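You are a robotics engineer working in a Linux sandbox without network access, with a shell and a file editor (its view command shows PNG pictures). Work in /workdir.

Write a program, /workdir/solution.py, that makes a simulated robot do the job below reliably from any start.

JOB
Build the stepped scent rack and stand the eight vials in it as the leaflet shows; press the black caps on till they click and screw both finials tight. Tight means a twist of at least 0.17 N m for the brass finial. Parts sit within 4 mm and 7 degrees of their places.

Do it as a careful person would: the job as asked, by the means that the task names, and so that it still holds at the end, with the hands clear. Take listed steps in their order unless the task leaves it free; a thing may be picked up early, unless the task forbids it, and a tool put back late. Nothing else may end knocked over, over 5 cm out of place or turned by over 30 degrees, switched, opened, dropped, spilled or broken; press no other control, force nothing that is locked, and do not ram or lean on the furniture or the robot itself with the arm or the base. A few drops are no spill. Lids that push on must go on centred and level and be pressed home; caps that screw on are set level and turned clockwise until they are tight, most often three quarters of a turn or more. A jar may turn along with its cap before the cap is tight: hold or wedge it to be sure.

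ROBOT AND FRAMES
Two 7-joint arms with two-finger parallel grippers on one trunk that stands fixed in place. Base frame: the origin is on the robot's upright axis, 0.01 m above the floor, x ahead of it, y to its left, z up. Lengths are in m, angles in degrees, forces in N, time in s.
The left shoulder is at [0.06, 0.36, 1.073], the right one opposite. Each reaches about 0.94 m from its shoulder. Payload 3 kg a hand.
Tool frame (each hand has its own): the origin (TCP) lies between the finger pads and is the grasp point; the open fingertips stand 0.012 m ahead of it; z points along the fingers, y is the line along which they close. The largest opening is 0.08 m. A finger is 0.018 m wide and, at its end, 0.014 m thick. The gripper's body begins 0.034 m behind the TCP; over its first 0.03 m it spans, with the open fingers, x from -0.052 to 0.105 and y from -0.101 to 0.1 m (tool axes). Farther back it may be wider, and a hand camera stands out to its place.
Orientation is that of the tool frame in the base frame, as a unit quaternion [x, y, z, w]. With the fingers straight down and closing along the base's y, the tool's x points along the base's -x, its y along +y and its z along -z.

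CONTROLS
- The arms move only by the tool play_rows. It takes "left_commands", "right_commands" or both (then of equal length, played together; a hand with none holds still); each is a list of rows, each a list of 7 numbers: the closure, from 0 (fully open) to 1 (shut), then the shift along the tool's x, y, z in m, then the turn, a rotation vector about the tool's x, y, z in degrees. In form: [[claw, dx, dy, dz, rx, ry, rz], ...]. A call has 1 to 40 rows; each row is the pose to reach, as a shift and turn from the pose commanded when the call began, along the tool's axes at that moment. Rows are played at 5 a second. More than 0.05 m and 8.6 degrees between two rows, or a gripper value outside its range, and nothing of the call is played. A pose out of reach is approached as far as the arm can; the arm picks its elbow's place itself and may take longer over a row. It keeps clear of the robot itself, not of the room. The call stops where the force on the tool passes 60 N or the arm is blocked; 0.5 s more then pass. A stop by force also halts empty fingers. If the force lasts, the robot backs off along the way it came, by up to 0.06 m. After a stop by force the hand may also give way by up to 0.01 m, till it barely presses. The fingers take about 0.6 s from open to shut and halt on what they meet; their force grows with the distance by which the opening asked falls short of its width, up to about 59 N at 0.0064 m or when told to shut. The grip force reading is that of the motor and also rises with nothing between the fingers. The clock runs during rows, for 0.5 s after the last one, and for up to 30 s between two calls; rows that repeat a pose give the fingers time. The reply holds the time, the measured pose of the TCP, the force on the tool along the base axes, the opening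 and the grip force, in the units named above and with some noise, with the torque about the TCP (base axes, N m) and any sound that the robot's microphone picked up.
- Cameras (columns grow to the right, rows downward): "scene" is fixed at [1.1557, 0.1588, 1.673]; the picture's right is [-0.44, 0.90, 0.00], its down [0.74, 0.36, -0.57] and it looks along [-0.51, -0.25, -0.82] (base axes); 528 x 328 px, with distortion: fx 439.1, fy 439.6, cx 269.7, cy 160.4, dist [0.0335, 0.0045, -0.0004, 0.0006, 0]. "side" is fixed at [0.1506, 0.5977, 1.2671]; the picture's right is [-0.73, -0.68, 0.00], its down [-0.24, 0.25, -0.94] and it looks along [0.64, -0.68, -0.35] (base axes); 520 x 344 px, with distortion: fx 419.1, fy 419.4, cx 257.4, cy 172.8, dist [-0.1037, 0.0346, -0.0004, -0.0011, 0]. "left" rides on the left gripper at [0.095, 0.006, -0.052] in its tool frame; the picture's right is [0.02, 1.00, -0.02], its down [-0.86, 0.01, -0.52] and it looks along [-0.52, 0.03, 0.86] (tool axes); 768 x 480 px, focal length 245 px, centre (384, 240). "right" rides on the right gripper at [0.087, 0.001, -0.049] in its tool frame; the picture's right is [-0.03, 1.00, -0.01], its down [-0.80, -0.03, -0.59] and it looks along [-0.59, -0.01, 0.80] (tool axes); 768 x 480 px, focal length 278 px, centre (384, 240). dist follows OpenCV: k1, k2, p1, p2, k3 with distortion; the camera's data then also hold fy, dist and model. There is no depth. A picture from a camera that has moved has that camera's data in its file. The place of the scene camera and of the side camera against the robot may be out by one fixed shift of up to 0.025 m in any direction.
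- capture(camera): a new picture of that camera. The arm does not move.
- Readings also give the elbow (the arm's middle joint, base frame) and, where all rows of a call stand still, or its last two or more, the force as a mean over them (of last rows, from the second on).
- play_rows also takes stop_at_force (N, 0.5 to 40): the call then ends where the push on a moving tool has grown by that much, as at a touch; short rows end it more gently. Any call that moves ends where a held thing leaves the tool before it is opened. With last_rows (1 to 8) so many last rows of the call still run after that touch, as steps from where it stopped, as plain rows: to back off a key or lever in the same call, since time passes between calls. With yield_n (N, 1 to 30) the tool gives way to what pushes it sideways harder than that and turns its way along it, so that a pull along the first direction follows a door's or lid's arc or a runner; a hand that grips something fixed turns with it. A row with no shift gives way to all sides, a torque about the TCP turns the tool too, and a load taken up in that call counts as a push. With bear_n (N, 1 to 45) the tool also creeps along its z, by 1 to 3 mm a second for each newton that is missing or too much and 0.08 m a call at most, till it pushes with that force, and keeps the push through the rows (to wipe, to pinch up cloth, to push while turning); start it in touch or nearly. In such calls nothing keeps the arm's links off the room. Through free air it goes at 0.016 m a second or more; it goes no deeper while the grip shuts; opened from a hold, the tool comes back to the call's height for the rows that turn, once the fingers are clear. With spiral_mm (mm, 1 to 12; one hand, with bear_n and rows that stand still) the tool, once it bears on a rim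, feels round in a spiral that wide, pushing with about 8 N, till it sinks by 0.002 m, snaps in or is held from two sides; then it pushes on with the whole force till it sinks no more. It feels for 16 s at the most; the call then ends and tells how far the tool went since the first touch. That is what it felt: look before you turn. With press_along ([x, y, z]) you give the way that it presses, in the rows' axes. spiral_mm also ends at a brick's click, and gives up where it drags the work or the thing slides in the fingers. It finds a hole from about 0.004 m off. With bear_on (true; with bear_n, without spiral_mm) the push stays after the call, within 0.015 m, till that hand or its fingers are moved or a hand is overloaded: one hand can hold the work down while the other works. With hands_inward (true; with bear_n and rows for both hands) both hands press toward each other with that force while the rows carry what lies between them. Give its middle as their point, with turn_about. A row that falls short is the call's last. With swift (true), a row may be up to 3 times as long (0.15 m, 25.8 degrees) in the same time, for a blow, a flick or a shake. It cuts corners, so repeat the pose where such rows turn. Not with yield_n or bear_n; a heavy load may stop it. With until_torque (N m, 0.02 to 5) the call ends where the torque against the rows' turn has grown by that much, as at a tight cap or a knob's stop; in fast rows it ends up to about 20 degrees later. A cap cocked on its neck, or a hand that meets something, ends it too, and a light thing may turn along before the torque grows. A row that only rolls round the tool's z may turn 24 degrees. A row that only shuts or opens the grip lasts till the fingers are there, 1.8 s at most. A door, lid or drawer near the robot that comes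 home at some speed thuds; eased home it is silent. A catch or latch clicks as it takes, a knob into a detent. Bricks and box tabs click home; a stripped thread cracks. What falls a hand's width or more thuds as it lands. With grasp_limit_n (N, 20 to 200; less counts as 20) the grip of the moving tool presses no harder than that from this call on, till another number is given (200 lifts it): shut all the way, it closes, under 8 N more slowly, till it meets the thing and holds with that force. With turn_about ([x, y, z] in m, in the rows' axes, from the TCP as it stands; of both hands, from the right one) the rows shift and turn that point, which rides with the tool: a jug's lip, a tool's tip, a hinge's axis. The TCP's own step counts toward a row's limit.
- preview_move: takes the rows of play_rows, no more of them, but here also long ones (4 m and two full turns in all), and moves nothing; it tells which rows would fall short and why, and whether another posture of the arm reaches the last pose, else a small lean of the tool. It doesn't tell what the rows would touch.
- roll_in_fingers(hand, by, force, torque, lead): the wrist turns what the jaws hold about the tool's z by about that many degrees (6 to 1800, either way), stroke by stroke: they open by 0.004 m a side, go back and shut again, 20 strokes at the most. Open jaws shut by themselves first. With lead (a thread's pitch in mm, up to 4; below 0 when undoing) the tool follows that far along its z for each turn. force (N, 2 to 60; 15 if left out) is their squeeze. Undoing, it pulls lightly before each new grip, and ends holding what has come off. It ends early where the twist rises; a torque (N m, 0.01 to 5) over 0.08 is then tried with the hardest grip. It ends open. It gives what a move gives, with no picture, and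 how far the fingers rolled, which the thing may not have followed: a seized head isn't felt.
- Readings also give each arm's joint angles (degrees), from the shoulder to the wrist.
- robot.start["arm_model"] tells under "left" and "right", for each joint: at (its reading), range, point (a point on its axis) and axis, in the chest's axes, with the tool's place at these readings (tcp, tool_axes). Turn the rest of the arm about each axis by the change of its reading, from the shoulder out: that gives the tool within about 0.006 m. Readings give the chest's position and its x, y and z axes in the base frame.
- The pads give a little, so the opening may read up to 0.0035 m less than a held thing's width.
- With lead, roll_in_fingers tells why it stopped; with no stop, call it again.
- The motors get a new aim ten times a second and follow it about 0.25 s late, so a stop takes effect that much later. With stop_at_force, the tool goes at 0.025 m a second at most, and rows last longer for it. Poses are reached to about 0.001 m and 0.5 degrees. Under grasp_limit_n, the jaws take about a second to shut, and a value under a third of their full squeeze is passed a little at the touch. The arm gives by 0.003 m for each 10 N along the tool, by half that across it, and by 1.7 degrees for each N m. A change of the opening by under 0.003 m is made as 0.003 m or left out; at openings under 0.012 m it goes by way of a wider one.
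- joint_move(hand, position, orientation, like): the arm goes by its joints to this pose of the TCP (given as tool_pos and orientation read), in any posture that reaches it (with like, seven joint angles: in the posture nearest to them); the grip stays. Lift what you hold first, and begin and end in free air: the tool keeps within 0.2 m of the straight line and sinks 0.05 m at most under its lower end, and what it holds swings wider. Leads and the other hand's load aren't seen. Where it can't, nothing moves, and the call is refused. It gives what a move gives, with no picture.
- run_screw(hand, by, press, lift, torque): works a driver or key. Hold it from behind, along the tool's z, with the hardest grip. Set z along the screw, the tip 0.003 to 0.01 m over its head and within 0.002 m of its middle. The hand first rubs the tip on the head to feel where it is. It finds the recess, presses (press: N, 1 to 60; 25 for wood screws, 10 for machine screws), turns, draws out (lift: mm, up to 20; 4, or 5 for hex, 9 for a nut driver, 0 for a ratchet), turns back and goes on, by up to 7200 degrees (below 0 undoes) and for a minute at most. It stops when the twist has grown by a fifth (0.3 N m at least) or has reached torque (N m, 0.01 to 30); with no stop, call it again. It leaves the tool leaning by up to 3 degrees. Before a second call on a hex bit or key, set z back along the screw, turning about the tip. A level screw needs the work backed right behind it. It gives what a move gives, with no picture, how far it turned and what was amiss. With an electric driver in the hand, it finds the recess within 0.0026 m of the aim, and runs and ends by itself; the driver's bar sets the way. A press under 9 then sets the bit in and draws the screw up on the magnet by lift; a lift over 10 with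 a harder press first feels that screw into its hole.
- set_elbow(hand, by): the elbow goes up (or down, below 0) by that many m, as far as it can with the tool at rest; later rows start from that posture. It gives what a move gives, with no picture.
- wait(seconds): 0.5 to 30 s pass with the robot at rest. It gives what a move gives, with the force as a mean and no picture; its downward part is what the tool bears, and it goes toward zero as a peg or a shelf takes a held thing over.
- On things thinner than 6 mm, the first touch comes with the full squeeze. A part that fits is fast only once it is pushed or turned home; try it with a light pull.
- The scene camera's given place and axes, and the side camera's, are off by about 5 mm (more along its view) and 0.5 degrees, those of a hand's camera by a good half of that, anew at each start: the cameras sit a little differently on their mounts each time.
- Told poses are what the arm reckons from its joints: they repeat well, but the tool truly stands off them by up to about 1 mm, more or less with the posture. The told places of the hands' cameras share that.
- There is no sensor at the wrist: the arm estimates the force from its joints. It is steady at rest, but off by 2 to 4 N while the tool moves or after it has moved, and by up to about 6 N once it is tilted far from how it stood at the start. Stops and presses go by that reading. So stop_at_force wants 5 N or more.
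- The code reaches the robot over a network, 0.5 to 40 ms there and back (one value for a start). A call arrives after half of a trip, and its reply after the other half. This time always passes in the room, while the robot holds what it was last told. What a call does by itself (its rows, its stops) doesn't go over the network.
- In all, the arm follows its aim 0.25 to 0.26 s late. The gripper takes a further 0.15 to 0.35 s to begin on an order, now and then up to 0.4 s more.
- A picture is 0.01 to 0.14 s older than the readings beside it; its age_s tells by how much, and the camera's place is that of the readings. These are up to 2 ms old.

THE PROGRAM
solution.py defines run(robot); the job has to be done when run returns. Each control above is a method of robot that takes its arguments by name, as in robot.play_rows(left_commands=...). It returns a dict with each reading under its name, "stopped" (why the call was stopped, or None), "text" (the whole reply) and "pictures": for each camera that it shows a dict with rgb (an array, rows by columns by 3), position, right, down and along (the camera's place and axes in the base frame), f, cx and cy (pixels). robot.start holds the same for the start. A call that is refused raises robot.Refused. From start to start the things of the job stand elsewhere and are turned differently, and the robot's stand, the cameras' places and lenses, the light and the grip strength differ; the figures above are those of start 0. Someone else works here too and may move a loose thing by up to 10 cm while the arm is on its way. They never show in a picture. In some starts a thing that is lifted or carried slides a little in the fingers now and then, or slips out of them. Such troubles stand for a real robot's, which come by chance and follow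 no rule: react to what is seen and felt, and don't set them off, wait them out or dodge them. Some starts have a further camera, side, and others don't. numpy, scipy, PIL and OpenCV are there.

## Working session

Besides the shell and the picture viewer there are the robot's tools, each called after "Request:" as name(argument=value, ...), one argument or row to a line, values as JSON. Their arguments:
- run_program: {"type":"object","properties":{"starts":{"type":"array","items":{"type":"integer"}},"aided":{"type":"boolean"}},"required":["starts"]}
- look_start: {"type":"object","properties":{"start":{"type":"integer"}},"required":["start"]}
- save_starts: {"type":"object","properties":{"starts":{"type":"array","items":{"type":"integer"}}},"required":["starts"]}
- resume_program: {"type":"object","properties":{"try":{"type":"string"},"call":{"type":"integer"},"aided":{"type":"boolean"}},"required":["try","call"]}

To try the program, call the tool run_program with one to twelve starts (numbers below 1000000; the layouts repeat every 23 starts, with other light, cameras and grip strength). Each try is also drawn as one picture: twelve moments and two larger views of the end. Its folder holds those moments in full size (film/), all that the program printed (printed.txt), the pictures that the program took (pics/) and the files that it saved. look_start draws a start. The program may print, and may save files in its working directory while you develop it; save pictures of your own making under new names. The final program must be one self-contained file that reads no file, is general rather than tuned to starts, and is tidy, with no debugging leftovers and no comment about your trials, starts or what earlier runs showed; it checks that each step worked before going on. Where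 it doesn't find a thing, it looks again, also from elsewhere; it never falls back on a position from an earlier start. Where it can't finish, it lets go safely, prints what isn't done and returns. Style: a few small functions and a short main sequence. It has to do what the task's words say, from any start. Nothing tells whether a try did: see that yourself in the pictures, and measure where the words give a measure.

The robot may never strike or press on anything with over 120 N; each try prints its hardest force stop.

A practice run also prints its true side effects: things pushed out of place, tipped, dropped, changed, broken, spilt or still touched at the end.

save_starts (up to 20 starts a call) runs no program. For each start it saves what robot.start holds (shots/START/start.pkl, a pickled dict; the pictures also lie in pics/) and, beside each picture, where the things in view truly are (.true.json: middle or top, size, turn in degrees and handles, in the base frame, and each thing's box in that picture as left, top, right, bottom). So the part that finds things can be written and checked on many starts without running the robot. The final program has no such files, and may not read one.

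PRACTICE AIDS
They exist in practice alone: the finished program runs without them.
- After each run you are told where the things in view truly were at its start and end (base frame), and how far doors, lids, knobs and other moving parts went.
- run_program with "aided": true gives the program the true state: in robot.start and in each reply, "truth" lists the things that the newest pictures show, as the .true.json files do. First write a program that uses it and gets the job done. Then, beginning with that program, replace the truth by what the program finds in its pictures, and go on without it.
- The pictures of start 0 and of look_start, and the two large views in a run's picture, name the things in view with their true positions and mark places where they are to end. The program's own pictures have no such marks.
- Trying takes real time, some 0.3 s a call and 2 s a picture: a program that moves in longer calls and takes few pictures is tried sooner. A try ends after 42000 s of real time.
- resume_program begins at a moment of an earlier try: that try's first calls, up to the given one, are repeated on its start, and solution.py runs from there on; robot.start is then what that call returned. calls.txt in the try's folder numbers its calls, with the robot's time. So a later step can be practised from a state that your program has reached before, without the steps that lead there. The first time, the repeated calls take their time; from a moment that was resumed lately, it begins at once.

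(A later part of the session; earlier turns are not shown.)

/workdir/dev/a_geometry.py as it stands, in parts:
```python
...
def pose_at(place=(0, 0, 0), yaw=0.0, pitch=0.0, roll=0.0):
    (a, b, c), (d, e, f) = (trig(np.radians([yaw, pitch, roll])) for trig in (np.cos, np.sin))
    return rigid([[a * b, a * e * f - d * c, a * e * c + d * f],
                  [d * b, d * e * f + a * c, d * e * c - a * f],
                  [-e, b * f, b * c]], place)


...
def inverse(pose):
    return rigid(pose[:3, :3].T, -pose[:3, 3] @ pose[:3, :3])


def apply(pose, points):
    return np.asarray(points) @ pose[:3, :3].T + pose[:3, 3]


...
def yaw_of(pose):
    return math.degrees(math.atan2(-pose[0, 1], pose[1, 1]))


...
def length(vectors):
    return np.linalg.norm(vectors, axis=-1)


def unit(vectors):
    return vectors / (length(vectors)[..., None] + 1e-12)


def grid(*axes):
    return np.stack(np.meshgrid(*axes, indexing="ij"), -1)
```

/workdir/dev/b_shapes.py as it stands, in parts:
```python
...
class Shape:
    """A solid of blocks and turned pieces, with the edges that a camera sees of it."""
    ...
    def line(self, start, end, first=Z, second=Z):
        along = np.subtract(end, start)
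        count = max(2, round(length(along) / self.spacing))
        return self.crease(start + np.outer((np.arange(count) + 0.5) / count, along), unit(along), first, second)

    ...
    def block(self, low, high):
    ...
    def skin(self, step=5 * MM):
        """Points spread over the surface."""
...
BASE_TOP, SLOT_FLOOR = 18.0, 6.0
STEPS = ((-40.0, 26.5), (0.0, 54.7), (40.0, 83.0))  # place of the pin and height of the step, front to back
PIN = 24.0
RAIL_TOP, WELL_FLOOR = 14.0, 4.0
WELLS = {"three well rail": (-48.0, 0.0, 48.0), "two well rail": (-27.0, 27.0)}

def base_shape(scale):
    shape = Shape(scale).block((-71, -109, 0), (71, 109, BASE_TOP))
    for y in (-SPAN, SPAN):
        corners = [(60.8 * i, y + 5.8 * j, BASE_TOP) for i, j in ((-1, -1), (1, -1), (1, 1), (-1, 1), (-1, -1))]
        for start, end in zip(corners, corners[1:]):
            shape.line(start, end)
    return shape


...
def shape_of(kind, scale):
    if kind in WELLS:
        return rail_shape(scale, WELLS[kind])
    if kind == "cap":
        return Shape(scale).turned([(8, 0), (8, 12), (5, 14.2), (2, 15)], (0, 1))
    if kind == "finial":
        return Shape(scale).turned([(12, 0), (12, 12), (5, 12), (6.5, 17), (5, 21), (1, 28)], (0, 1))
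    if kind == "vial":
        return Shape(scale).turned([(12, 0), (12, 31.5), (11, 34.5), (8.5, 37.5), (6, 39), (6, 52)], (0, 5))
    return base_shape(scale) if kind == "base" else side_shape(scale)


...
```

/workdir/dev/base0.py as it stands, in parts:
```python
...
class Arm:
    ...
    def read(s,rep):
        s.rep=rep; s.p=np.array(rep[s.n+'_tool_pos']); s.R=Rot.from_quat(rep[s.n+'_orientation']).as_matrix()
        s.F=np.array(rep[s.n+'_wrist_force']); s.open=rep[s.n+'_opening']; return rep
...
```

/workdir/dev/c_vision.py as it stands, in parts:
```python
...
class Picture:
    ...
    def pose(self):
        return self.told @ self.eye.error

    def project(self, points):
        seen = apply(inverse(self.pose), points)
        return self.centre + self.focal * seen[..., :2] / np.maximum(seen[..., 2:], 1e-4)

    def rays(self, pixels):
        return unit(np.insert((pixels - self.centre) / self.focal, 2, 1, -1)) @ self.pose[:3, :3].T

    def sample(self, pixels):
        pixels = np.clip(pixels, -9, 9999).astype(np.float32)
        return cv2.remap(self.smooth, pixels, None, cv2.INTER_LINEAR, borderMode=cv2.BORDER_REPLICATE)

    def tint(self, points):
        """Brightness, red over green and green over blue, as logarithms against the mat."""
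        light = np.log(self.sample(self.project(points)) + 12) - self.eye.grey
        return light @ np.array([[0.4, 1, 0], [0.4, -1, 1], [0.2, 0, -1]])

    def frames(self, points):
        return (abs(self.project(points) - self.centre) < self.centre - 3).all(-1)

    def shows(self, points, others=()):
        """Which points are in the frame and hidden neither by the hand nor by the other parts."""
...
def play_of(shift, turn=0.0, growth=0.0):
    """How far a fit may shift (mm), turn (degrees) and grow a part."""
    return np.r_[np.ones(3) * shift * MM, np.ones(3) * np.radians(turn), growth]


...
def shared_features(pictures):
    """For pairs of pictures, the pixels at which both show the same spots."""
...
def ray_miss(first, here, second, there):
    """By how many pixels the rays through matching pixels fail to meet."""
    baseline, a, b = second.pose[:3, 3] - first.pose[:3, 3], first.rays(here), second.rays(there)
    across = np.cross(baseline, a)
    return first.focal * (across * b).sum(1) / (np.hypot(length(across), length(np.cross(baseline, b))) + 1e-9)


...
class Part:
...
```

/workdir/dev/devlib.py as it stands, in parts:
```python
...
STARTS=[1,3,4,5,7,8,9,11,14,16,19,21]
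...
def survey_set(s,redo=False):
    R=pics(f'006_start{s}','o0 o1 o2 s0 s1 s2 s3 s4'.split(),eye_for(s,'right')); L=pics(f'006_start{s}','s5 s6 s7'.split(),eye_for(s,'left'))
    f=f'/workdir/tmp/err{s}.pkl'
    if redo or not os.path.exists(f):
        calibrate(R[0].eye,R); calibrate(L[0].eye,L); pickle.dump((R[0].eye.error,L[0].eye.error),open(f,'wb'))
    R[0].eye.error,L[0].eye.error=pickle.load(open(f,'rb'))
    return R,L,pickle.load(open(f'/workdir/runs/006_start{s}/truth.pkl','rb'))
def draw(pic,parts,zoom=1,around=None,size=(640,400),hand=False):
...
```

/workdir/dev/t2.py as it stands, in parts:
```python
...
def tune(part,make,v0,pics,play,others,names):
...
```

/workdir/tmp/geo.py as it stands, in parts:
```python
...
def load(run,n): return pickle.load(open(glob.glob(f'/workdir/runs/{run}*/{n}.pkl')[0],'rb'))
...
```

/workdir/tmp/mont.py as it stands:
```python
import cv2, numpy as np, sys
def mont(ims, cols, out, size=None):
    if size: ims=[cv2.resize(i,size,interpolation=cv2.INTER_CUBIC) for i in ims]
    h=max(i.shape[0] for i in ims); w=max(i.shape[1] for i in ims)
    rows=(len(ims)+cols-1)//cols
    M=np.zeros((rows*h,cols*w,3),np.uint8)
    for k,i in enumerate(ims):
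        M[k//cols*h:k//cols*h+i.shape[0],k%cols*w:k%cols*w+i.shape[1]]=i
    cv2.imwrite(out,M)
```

View /workdir/tmp/m1.png

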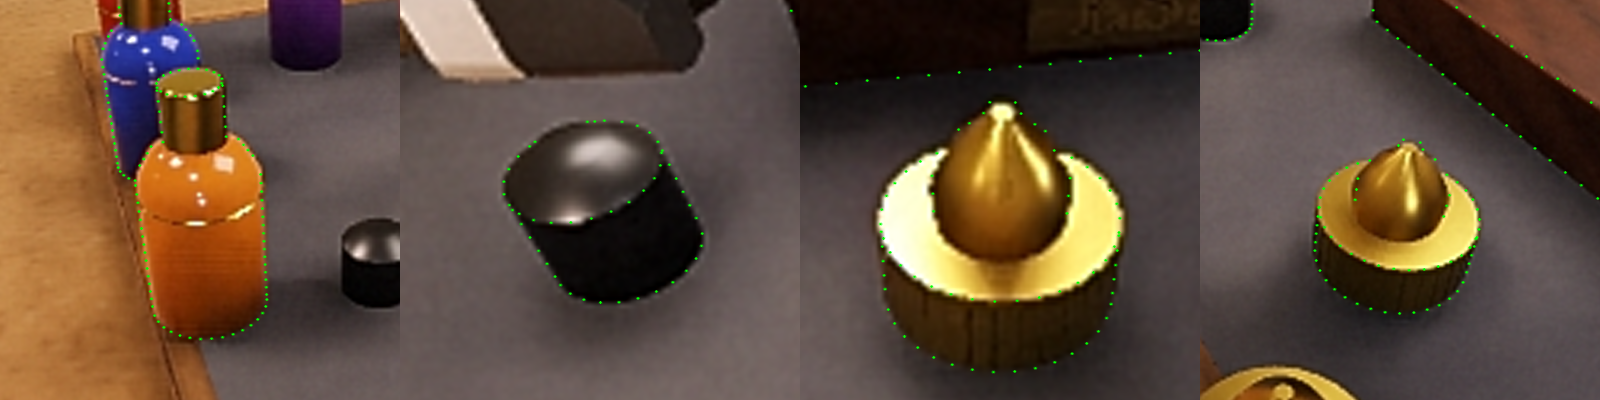

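```bash
cd /workdir/dev; python3 - <<'E'
s=open('b_shapes.py').read()
s=s.replace("((-40.0, 26.5), (0.0, 54.7), (40.0, 83.0))","((-40.0, 27.8), (0.0, 55.8), (40.0, 83.8))").replace("PIN = 24.0","PIN = 23.2").replace("(-27.0, 27.0)","(-28.0, 28.0)")
s=s.replace("block((-71, -109, 0), (71, 109, BASE_TOP))","block((-71.7, -109.8, 1.4), (71.7, 109.8, BASE_TOP))").replace("60.8 * i, y + 5.8 * j","61 * i, y + 5.9 * j").replace("3.65","3.5").replace("12.75","12.6")
s=s.replace("[(8, 0), (8, 12), (5, 14.2), (2, 15)], (0, 1)","[(8, 0.4), (8, 12), (5, 14.1), (2, 15)], (0, 1)")
s=s.replace("[(12, 0), (12, 12), (5, 12), (6.5, 17), (5, 21), (1, 28)], (0, 1)","[(12.4, 3), (12.4, 13.2), (6, 13.2), (6.9, 17), (5.8, 21), (1, 27.5)], (0, 1)")
s=s.replace("[(12, 0), (12, 31.5), (11, 34.5), (8.5, 37.5), (6, 39), (6, 52)]","[(11.9, 1.3), (11.9, 33), (10.3, 36), (8.2, 39), (6, 39.6), (6, 51.8)]")
open('b_shapes.py','w').write(s)
E
cat > t3.py <<'E'
from devlib import *
import collections
C=collections.defaultdict(list); ims=[]; G=[]
for s in STARTS:
    R,L,T=survey_set(s); sd=[t for t in T if 'side' in t['name']]; z=sd[0]['foot_top_z'][0]; rl=[t for t in T if 'rail' in t['name']]; sc=rl[0]['size'][0]/.21
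    cy=0.45*np.mean([t['centre'][1] for t in rl])+0.55*np.mean([t['centre'][1] for t in sd]); a=np.degrees(np.arctan2(cy+0.22,1.7)); cx=np.mean([t['centre'][0] for t in sd])+0.2*np.radians(a)
    best=[]
    for dx,dy in itertools.product((-.015,.015),(-.015,.015)):
        b=Part('base','walnut',pose_at([cx+dx,cy+dy,z],a),sc); best.append((fit(b,R[:3],play_of(np.array([10,10,1]),4*Z)),b))
    b=max(best,key=lambda k:k[0])[1]; sup=fit(b,R,play_of(2,Z,0.01))
    print(s,b.pose[:3,3],'%.1f dz %.1f scale %.4f %.4f sup %.2f'%(yaw_of(b.pose),(b.pose[2,3]-z)*1000,b.shape.scale,sc,sup))
    pickle.dump((b.pose,b.shape.scale),open(f'../tmp/base{s}.pkl','wb'))
    mat=apply(b.pose,grid(np.linspace(-.13,-.09,8),np.linspace(-.12,.25,40),[0])[:,:,0])
    for P in (R,L):
        g=np.array([np.median(p.sample(p.project(mat))[p.frames(mat)],0) for p in P if p.frames(mat).sum()>50]); P[0].eye.grey=np.log(np.median(g,0)+12); G.append(np.median(g,0))
    parts=[b]
    for t in T:
        if t['tilt']>5: continue
        n=t['name']; k,c=('side','oak') if 'side' in n else (n,'maple') if 'rail' in n else ('cap','black') if 'cap' in n else ('vial',n.split()[0])
        parts.append(Part(k,c,pose_at([*t['centre'][:2],t['foot_top_z'][0]],t['yaw']+90),sc))
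    for p in parts:
        pts=p.shape.skin(); pts=pts[(pts[:,2]<0.034)|(p.kind!='vial')]; pts=apply(p.pose,pts.mean(0)+(pts-pts.mean(0))*.75)
        for P in (R,L):
            v=np.concatenate([q.tint(pts[None])[0][q.shows(pts,[o for o in parts if o is not p])] for q in P])
            if len(v)>20: C[p.colour].append(np.r_[np.median(v,0),(np.percentile(v,80,0)-np.percentile(v,20,0))/1.7])
    g=apply(b.pose,grid(np.arange(.16,-.26,-.002),np.arange(.46,-.46,-.002),[0.001])[:,:,0])
    if s in (3,4,5,8,11,14,16,19,21):
        im=R[2].sample(R[2].project(g))[...,::-1].astype(np.uint8).copy()
        for x in range(30,210,50):
            for y in range(30,460,50): cv2.drawMarker(im,(y,x),(0,255,0),0,3)
        ims.append(im)
for c,v in C.items():
    v=np.array(v); print(c.ljust(7),np.median(v[:,:3],0).round(2),'sd',v[:,:3].std(0).round(2),'within',np.median(v[:,3:],0).round(2))
G=np.array(G); print(np.median(G,0),G.min(0),G.max(0),np.log(G[:,0]/G[:,1]).std(),np.log(G[:,1]/G[:,2]).std())
mont(ims,3,'../tmp/m1.png')
E
time python3 t3.py
```

```text
1 [ 0.7489 -0.2617  0.8214] -5.2 dz 0.4 scale 0.9847 0.9857 sup 0.86
3 [ 0.7523 -0.1001  0.8357] 0.8 dz -0.3 scale 0.9895 0.9905 sup 0.86
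4 [ 0.7911 -0.1711  0.8341] 6.1 dz 0.1 scale 0.9565 0.9571 sup 0.86
5 [ 0.8555 -0.0079  0.8357] 7.0 dz -1.3 scale 0.9291 0.9286 sup 0.84
7 [ 0.7689 -0.1246  0.823 ] 2.3 dz -0.0 scale 0.9578 0.9571 sup 0.82
8 [ 0.8126 -0.3314  0.8189] -3.4 dz -1.1 scale 0.9244 0.9238 sup 0.70
9 [ 0.7242 -0.2802  0.8339] 0.5 dz -1.1 scale 0.9571 0.9571 sup 0.82
11 [ 0.7991 -0.2012  0.8268] 2.7 dz -1.2 scale 0.9940 0.9952 sup 0.78
14 [ 0.6961 -0.2807  0.8203] -0.4 dz -1.7 scale 0.9569 0.9571 sup 0.76
16 [ 0.8262 -0.0323  0.8232] 4.9 dz -1.8 scale 0.9776 0.9762 sup 0.54
19 [ 0.7843 -0.3521  0.8363] -5.7 dz -0.7 scale 0.9301 0.9333 sup 0.84
21 [ 0.7861 -0.1121  0.8361] 5.4 dz 0.1 scale 0.9588 0.9571 sup 0.86
walnut  [-0.22  0.4   0.37] sd [0.08 0.06 0.11] within [0.13 0.07 0.08]
oak     [-0.14  0.28  0.54] sd [0.17 0.05 0.11] within [0.33 0.09 0.1 ]
maple   [0.48 0.08 0.41] sd [0.12 0.03 0.06] within [0.41 0.09 0.07]
red     [-0.47  1.25  0.03] sd [0.15 0.2  0.2 ] within [0.37 0.42 0.24]
green   [-0.37 -0.73  0.85] sd [0.15 0.1  0.12] within [0.4  0.31 0.18]
orange  [-0.07  0.67  0.79] sd [0.16 0.13 0.22] within [0.36 0.19 0.25]
pink    [ 0.35  0.44 -0.15] sd [0.13 0.1  0.05] within [0.34 0.18 0.07]
yellow  [0.24 0.12 1.44] sd [0.12 0.06 0.23] within [0.29 0.1  0.32]
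teal    [-0.2  -1.01  0.1 ] sd [0.13 0.17 0.05] within [0.4  0.38 0.07]
purple  [-0.44  0.64 -0.76] sd [0.16 0.08 0.12] within [0.4  0.2  0.31]
blue    [-0.47 -0.25 -0.82] sd [0.12 0.09 0.09] within [0.39 0.24 0.24]
black   [-0.42  0.04  0.09] sd [0.17 0.03 0.04] within [0.42 0.06 0.07]
[105.0958  93.9     86.1643] [69.9804 64.1735 55.7032] [126.9205 116.0286 118.0917] 0.043505438 0.062017266
real	0m12.136s
user	0m12.154s
sys	0m0.172s
```

View /workdir/tmp/m1.png

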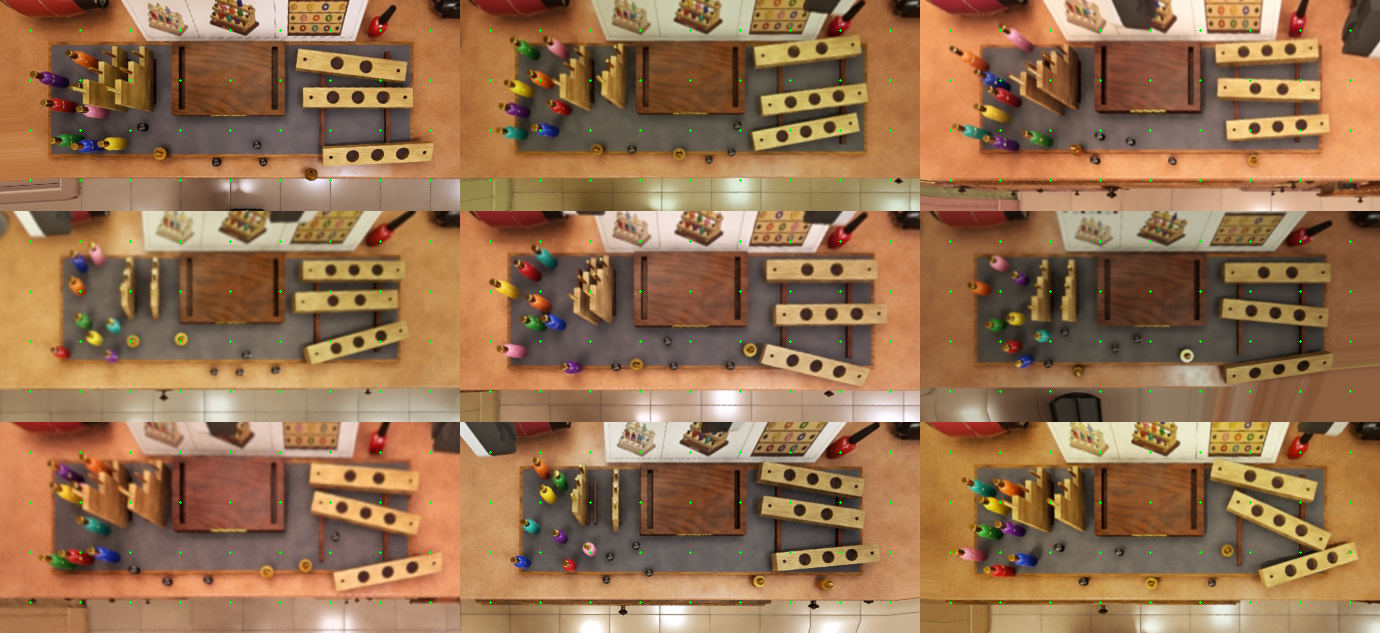

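```bash
cd /workdir/dev
sed -n '1,/^s=0.988/p' t2.py > t4.py; cat >> t4.py <<'E'
def mm(v):
    sh=Shape(s,8)
    for hx,hy in((v[0],v[1]),(v[2],v[3])):
        c=[(-38+hx*i,hy*j,1.2) for i,j in((-1,-1),(1,-1),(1,1),(-1,1),(-1,-1))]
        for a,b in zip(c,c[1:]): sh.line(a,b)
    sh.spacing=4
    for y in v[4:6]: sh.block((v[6],y-v[8],1.2),(v[7],y+v[8],7))
    for y in (v[9]-v[10],v[9]+v[10]): sh.block((-42,y-v[11],1.2),(42,y+v[11],v[12]))
    return sh
O=[Part('base','',pose_at([.7956,-.0802,z],6.36),s),Part('side','',pose_at([.7755,.0769,z],186.3),s),Part('side','',pose_at([.77,.128,z],186.3),s),Part('three well rail','',pose_at([.84,-.3248,.8255],3.7),s),Part('two well rail','',pose_at([.765,-.379,.825],11,0,3),s)]
mat=Part('base','',pose_at([.7956,-.0802,z],6.36),s)
tune(mat,mm,[115,365,109,359,-190,-318,-140,65,3.5,160,9,3,9],P,play_of(np.array([1,1,0.1]),0.2*Z),O,'hx hy fx fy s1 s2 x0 x1 w st off w2 h')
print((inverse(O[0].pose)@mat.pose)[:3,3])
mont([draw(P[1],O+[mat],1.25,size=(960,500))],1,'../tmp/m2.png')
ims=[]
for st in STARTS:
    R,L,T=survey_set(st); B,sc=pickle.load(open(f'../tmp/base{st}.pkl','rb')); pts=[]
    for a,u,b,v in shared_features(R):
        ok=abs(ray_miss(a,u,b,v))<.7; ra,rb=a.rays(u[ok]),b.rays(v[ok]); t=b.pose[:3,3]-a.pose[:3,3]; n=np.cross(ra,rb)
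        d=(np.cross(t,rb)*n).sum(1)/(n*n).sum(1); pts.append(apply(inverse(B),a.pose[:3,3]+d[:,None]*ra)[length(n)>.2])
    p=np.concatenate(pts); p=p[(p[:,0]>.07)&(p[:,0]<.35)&(p[:,1]>-.25)&(p[:,1]<.13)&(p[:,2]>.015)]
    r=least_squares(lambda k:p[:,0]-k[0]-k[1]*p[:,2]-k[2]*p[:,1],[.09,.7,0],loss='cauchy',f_scale=.002).x
    print(st,'%.3f'%sc,len(p),r,'incl %.1f'%np.degrees(np.arctan(r[1])))
    up=unit(np.array([r[1],0,1])); g=apply(B,r[0]*X+np.arange(.16,-.02,-.002)[:,None,None]*up+np.arange(.22,-.34,-.002)[None,:,None]*Y)
    im=R[5].sample(R[5].project(g))[...,::-1].astype(np.uint8).copy()
    for x in range(5,90,25):
        for y in range(10,280,25): cv2.drawMarker(im,(y,x),(0,255,0),0,3)
    ims.append(im)
mont(ims,4,'../tmp/m1.png',(420,135))
E
time python3 t4.py
```

```text
base [ 0.795  -0.0777  0.8178] yaw 6.40 tilt 0.00 sup 0.60 {'hx': 116.51, 'hy': 365.81, 'fx': 110.3, 'fy': 359.99, 's1': -187.6, 's2': -317.83, 'x0': -142.39, 'x1': 67.02, 'w': 4.56, 'st': 158.3, 'off': 8.53, 'w2': 2.48, 'h': 11.89}
[-0.0003  0.0025 -0.0004]
1 0.985 848 [0.0826 0.5768 0.0012] incl 30.0
3 0.990 729 [0.0817 0.5809 0.0032] incl 30.2
4 0.957 832 [ 0.0832  0.5744 -0.0016] incl 29.9
5 0.929 703 [0.0834 0.5837 0.001 ] incl 30.3
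7 0.958 878 [0.0825 0.5811 0.0006] incl 30.2
8 0.924 758 [ 0.0853  0.5741 -0.0029] incl 29.9
9 0.957 1007 [ 0.0833  0.5766 -0.001 ] incl 30.0
11 0.994 866 [0.0811 0.5775 0.0031] incl 30.0
14 0.957 1301 [0.0833 0.577  0.0015] incl 30.0
16 0.978 678 [0.0991 0.5751 0.021 ] incl 29.9
19 0.930 525 [0.0838 0.5705 0.0023] incl 29.7
21 0.959 793 [0.0824 0.5802 0.0007] incl 30.1
real	0m29.093s
user	0m34.549s
sys	0m1.814s
```

View /workdir/tmp/m1.png

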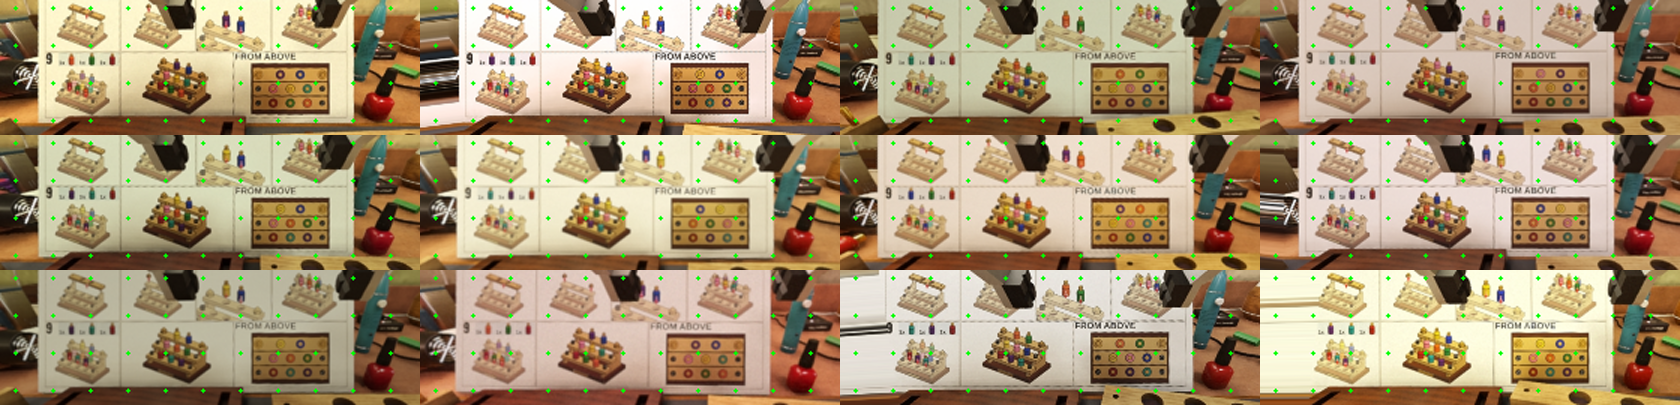

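View /workdir/tmp/m2.png

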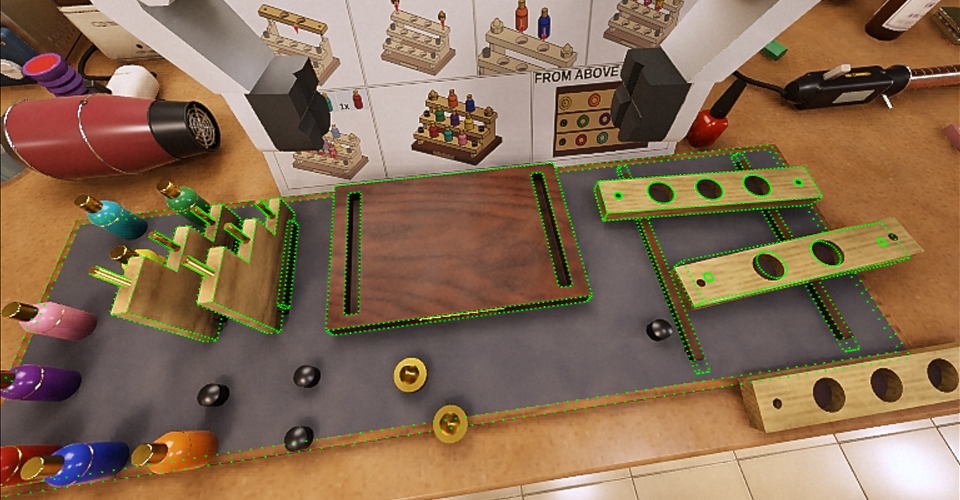

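```bash
cd /workdir && ls && ls dev tmp runs && cat dev/a_geometry.py dev/b_shapes.py
```

```text
dev
pics
runs
shots
solution.py
start0
tmp
dev:
a_geometry.py
b_shapes.py
base0.py
c_vision.py
devlib.py
t1.py
t2.py
t3.py
t4.py

runs:
003_start0
004_start0
005_start0
006_start1
006_start11
006_start14
006_start16
006_start19
006_start21
006_start3
006_start4
006_start5
006_start7
006_start8
006_start9

tmp:
ba.py
base1.pkl
base11.pkl
base14.pkl
base16.pkl
base19.pkl
base21.pkl
base3.pkl
base4.pkl
base5.pkl
base7.pkl
base8.pkl
base9.pkl
cal5.pkl
err1.pkl
err11.pkl
err14.pkl
err16.pkl
err19.pkl
err21.pkl
err3.pkl
err4.pkl
err5.pkl
err7.pkl
err8.pkl
err9.pkl
fing.py
fing2.py
geo.py
m1.png
m2.png
m3.png
mont.py
r0.png
show.py
sift6.pkl
tr.py
"""Builds the stepped scent rack and stands the vials in it as the leaflet shows.

The hand cameras find each part by colour and place it by fitting its outline.
Grasps are chosen for reach and clearance, and each step is checked before the next.
"""
import itertools
import math

import cv2
import numpy as np
from scipy.optimize import least_squares, linear_sum_assignment
from scipy.spatial.transform import Rotation

MM = 0.001
X, Y, Z = np.eye(3)


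class Trouble(Exception):
    """A step did not work."""


# ---------------------------------------------------------------- poses (4 x 4)

def rigid(axes=np.eye(3), place=(0, 0, 0)):
    result = np.eye(4)
    result[:3, :3], result[:3, 3] = axes, place
    return result


def pose_at(place=(0, 0, 0), yaw=0.0, pitch=0.0, roll=0.0):
    (a, b, c), (d, e, f) = (trig(np.radians([yaw, pitch, roll])) for trig in (np.cos, np.sin))
    return rigid([[a * b, a * e * f - d * c, a * e * c + d * f],
                  [d * b, d * e * f + a * c, d * e * c - a * f],
                  [-e, b * f, b * c]], place)


def tool_at(place, yaw=0.0, lean=0.0):
    """Fingers down, the camera facing along yaw; a positive lean points the fingers that way."""
    return pose_at(place, yaw, 180 - lean)


def inverse(pose):
    return rigid(pose[:3, :3].T, -pose[:3, 3] @ pose[:3, :3])


def apply(pose, points):
    return np.asarray(points) @ pose[:3, :3].T + pose[:3, 3]


def shifted(pose, by):
    return rigid(pose[:3, :3], pose[:3, 3] + by)


def twist(step):
    return rigid(Rotation.from_rotvec(step[3:6]).as_matrix(), step[:3])


def turn_of(pose):
    return Rotation.from_matrix(pose[:3, :3]).as_rotvec(degrees=True)


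def yaw_of(pose):
    return math.degrees(math.atan2(-pose[0, 1], pose[1, 1]))


def tilt_of(pose):
    return math.degrees(math.acos(np.clip(pose[2, 2], -1, 1)))


def length(vectors):
    return np.linalg.norm(vectors, axis=-1)


def unit(vectors):
    return vectors / (length(vectors)[..., None] + 1e-12)


def grid(*axes):
    return np.stack(np.meshgrid(*axes, indexing="ij"), -1)


# ---------------------------------------------------------------- shapes (given in mm)

class Shape:
    """A solid of blocks and turned pieces, with the edges that a camera sees of it."""

    def __init__(self, scale=1.0, spacing=4.0):
        self.scale, self.size, self.spacing = scale, scale * MM, spacing
        self.boxes, self.round = np.zeros((0, 2, 3)), np.zeros(0, bool)
        self.creases = np.zeros((0, 4, 3))  # point, tangent and the normals of both faces
        self.flanks = np.zeros((0, 6))  # point on the axis, radius and the profile's slope

    def solid(self, low, high, is_round=False):
        self.boxes = np.concatenate([self.boxes, np.sort([[low, high]], 1) * self.size])
        self.round = np.append(self.round, is_round)
        return self

    def crease(self, points, tangent, first, second):
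        rows = np.stack(np.broadcast_arrays(points * self.size, tangent, first, second), 1)
        self.creases = np.concatenate([self.creases, rows])
        return self

    def line(self, start, end, first=Z, second=Z):
        along = np.subtract(end, start)
        count = max(2, round(length(along) / self.spacing))
        return self.crease(start + np.outer((np.arange(count) + 0.5) / count, along), unit(along), first, second)

    def ring(self, centre, radius, first=(0, 1), second=(0, 1)):
        angles = np.linspace(0, 2 * np.pi, int(10 + 2 * radius), endpoint=False)
        out = np.outer(np.cos(angles), X) + np.outer(np.sin(angles), Y)
        return self.crease(centre + radius * out, np.cross(Z, out), *(r * out + z * Z for r, z in (first, second)))

    def block(self, low, high):
        ends, axes = np.array([low, high], float), np.eye(3)
        for along, i, j in itertools.product(range(3), (0, 1), (0, 1)):
            a, b = (along + 1) % 3, (along + 2) % 3
            corner = ends[i, a] * axes[a] + ends[j, b] * axes[b]
            self.line(*(corner + np.outer(ends[:, along], axes[along])), (2 * i - 1) * axes[a], (2 * j - 1) * axes[b])
        self.solid(low, high)
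        seams = (self.distances(self.creases[:, 0]) < 1e-5).sum(1) > 1
        self.creases = self.creases[~seams]
        return self

    def turned(self, profile, rims=(), x=0.0):
        """A piece turned about z from (radius, height) corners; rims names the sharp ones."""
        profile = np.array(profile, float)
        slopes = unit(np.diff(profile, axis=0))
        for start, end, slope in zip(profile, profile[1:], slopes):
            count = max(1, round(length(end - start) / 2))
            for radius, z in start + np.outer((np.arange(count) + 0.5) / count, end - start):
                self.flanks = np.vstack([self.flanks, [*np.array([x, 0, z, radius]) * self.size, *slope]])
            radius = (start[0] + end[0]) / 2
            if end[1] > start[1]:
                self.solid((x - radius, -radius, start[1]), (x + radius, radius, end[1]), True)
        normals = [(0, -1), *((dz, -dr) for dr, dz in slopes), (0, 1)]
        for i in rims:
            self.ring((x, 0, profile[i, 1]), profile[i, 0], normals[i], normals[i + 1])
        return self

    def distances(self, points):
        """Signed distance from each point to each solid."""
        half = (self.boxes[:, 1] - self.boxes[:, 0]) / 2
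        offset = abs(points[:, None] - self.boxes.mean(1))
        offset[:, self.round, 0] = length(offset[:, self.round, :2])
        offset[:, self.round, 1] = 0
        return length(np.maximum(offset - half, 0)) + np.minimum((offset - half).max(2), 0)

    def skin(self, step=5 * MM):
        """Points spread over the surface."""
        points = []
        for (low, high), is_round in zip(self.boxes, self.round):
            cube = grid(*(np.linspace(-1, 1, 2 + int(span / step)) for span in high - low)).reshape(-1, 3)
            cube = cube[abs(cube).max(1) == 1]
            if is_round:
                cube[:, :2] = unit(cube[:, :2]) * abs(cube[:, :2]).max(1, keepdims=True)
            points.append((low + high + cube * (high - low)) / 2)
        return np.concatenate(points)

    def hides(self, points, eye, margin):
        """Which points have a solid, grown by the margin, between them and the eye."""
        half = (self.boxes[:, 1] - self.boxes[:, 0]) / 2
        half[self.round, :2] *= 0.9 if margin > 0 else 0.7
        rate = 1 / (eye - points + 1e-12)[:, None]
        middle, spread = (self.boxes.mean(1) - points[:, None]) * rate, np.maximum(half + margin, 0) * abs(rate)
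        return (np.maximum((middle - spread).max(2), 0) < np.minimum((middle + spread).min(2), 0.7)).any(1)

    def outline(self, eye):
        """Points and tangents of the edges seen from the eye."""
        facing = np.einsum("nkj,nj->nk", self.creases[:, 2:], eye - self.creases[:, 0]).max(1) > 0
        points, tangents = [self.creases[facing, 0]], [self.creases[facing, 1]]
        view, (radius, dr, dz) = eye - self.flanks[:, :3], self.flanks[:, 3:].T
        cosine = (radius * dz + view[:, 2] * dr) / (length(view[:, :2]) * dz + 1e-12)
        seen = abs(cosine) < 0.9
        for sign in (-1, 1):
            angle = np.arctan2(view[:, 1], view[:, 0]) + sign * np.arccos(np.clip(cosine, -1, 1))
            out = np.outer(np.cos(angle), X) + np.outer(np.sin(angle), Y)
            points.append((self.flanks[:, :3] + radius[:, None] * out)[seen])
            tangents.append((dr[:, None] * out + np.outer(dz, Z))[seen])
        points, tangents = np.concatenate(points), np.concatenate(tangents)
        clear = ~self.hides(points, eye, -0.3 * MM)
        return points[clear], tangents[clear]


SPAN = 90.0  # from the middle of the rack to a side
BASE_TOP, SLOT_FLOOR = 18.0, 6.0
STEPS = ((-40.0, 27.8), (0.0, 55.8), (40.0, 83.8))  # place of the pin and height of the step, front to back
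PIN = 23.2
RAIL_TOP, WELL_FLOOR = 14.0, 4.0
WELLS = {"three well rail": (-48.0, 0.0, 48.0), "two well rail": (-28.0, 28.0)}


def base_shape(scale):
    shape = Shape(scale).block((-71.7, -109.8, 1.4), (71.7, 109.8, BASE_TOP))
    for y in (-SPAN, SPAN):
        corners = [(61 * i, y + 5.9 * j, BASE_TOP) for i, j in ((-1, -1), (1, -1), (1, 1), (-1, 1), (-1, -1))]
        for start, end in zip(corners, corners[1:]):
            shape.line(start, end)
    return shape


def side_shape(scale):
    shape = Shape(scale)
    for x, top in STEPS:
        shape.block((x - 20, -5, 0), (x + 20, 5, top))
    for x, top in STEPS:
        shape.turned([(2.6, top), (2.6, top + PIN)], x=x)
    return shape


def rail_shape(scale, wells):
    shape = Shape(scale).block((-18.5, -105, 0), (18.5, 105, RAIL_TOP))
    for y, radius in [(-SPAN, 3.5), (SPAN, 3.5), *((y, 12.6) for y in wells)]:
        shape.ring((0, y, RAIL_TOP), radius)
    return shape


def shape_of(kind, scale):
    if kind in WELLS:
        return rail_shape(scale, WELLS[kind])
    if kind == "cap":
        return Shape(scale).turned([(8, 0.4), (8, 12), (5, 14.1), (2, 15)], (0, 1))
    if kind == "finial":
        return Shape(scale).turned([(12.4, 3), (12.4, 13.2), (6, 13.2), (6.9, 17), (5.8, 21), (1, 27.5)], (0, 1))
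    if kind == "vial":
        return Shape(scale).turned([(11.9, 1.3), (11.9, 33), (10.3, 36), (8.2, 39), (6, 39.6), (6, 51.8)], (0, 5))
    return base_shape(scale) if kind == "base" else side_shape(scale)


def hand_shape(opening):
    """The gripper in its tool frame; its edges are those of the fingers that its camera sees."""
    shape, gap = Shape(spacing=1.0), opening / MM / 2
    for s in (-1, 1):
        for x, inner, outer, near, far in ((6, 0, 14, 9, 12), (9, 0, 14.3, -6, 9.5), (10.5, 4, 19, -12, -6),
                                           (10.5, 4, 23, -18, -12), (10.5, 0, 26.5, -34, -18)):
            shape.solid((-x, s * (gap + inner), near), (x, s * (gap + outer), far))
        for (y0, z0), (y1, z1) in (((8.8, -5), (8.8, 8)), ((8, 9), (0, 9)), ((14, -5), (14, 8)),
                                   ((16, -7), (25.4, -21))):
            shape.line((9, s * (gap + y0), z0), (9, s * (gap + y1), z1), X, X)
    shape.solid((-22, -102, -60), (22, 102, -34)).solid((-32, -104, -126), (32, 104, -60))
    shape.solid((-53, -20, -100), (-30, 20, -54)).solid((-48, -48, -250), (48, 48, -100), True)
    return shape.solid((72, -22, -90), (116, 22, -46)).solid((30, -12, -105), (72, 12, -68))
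```

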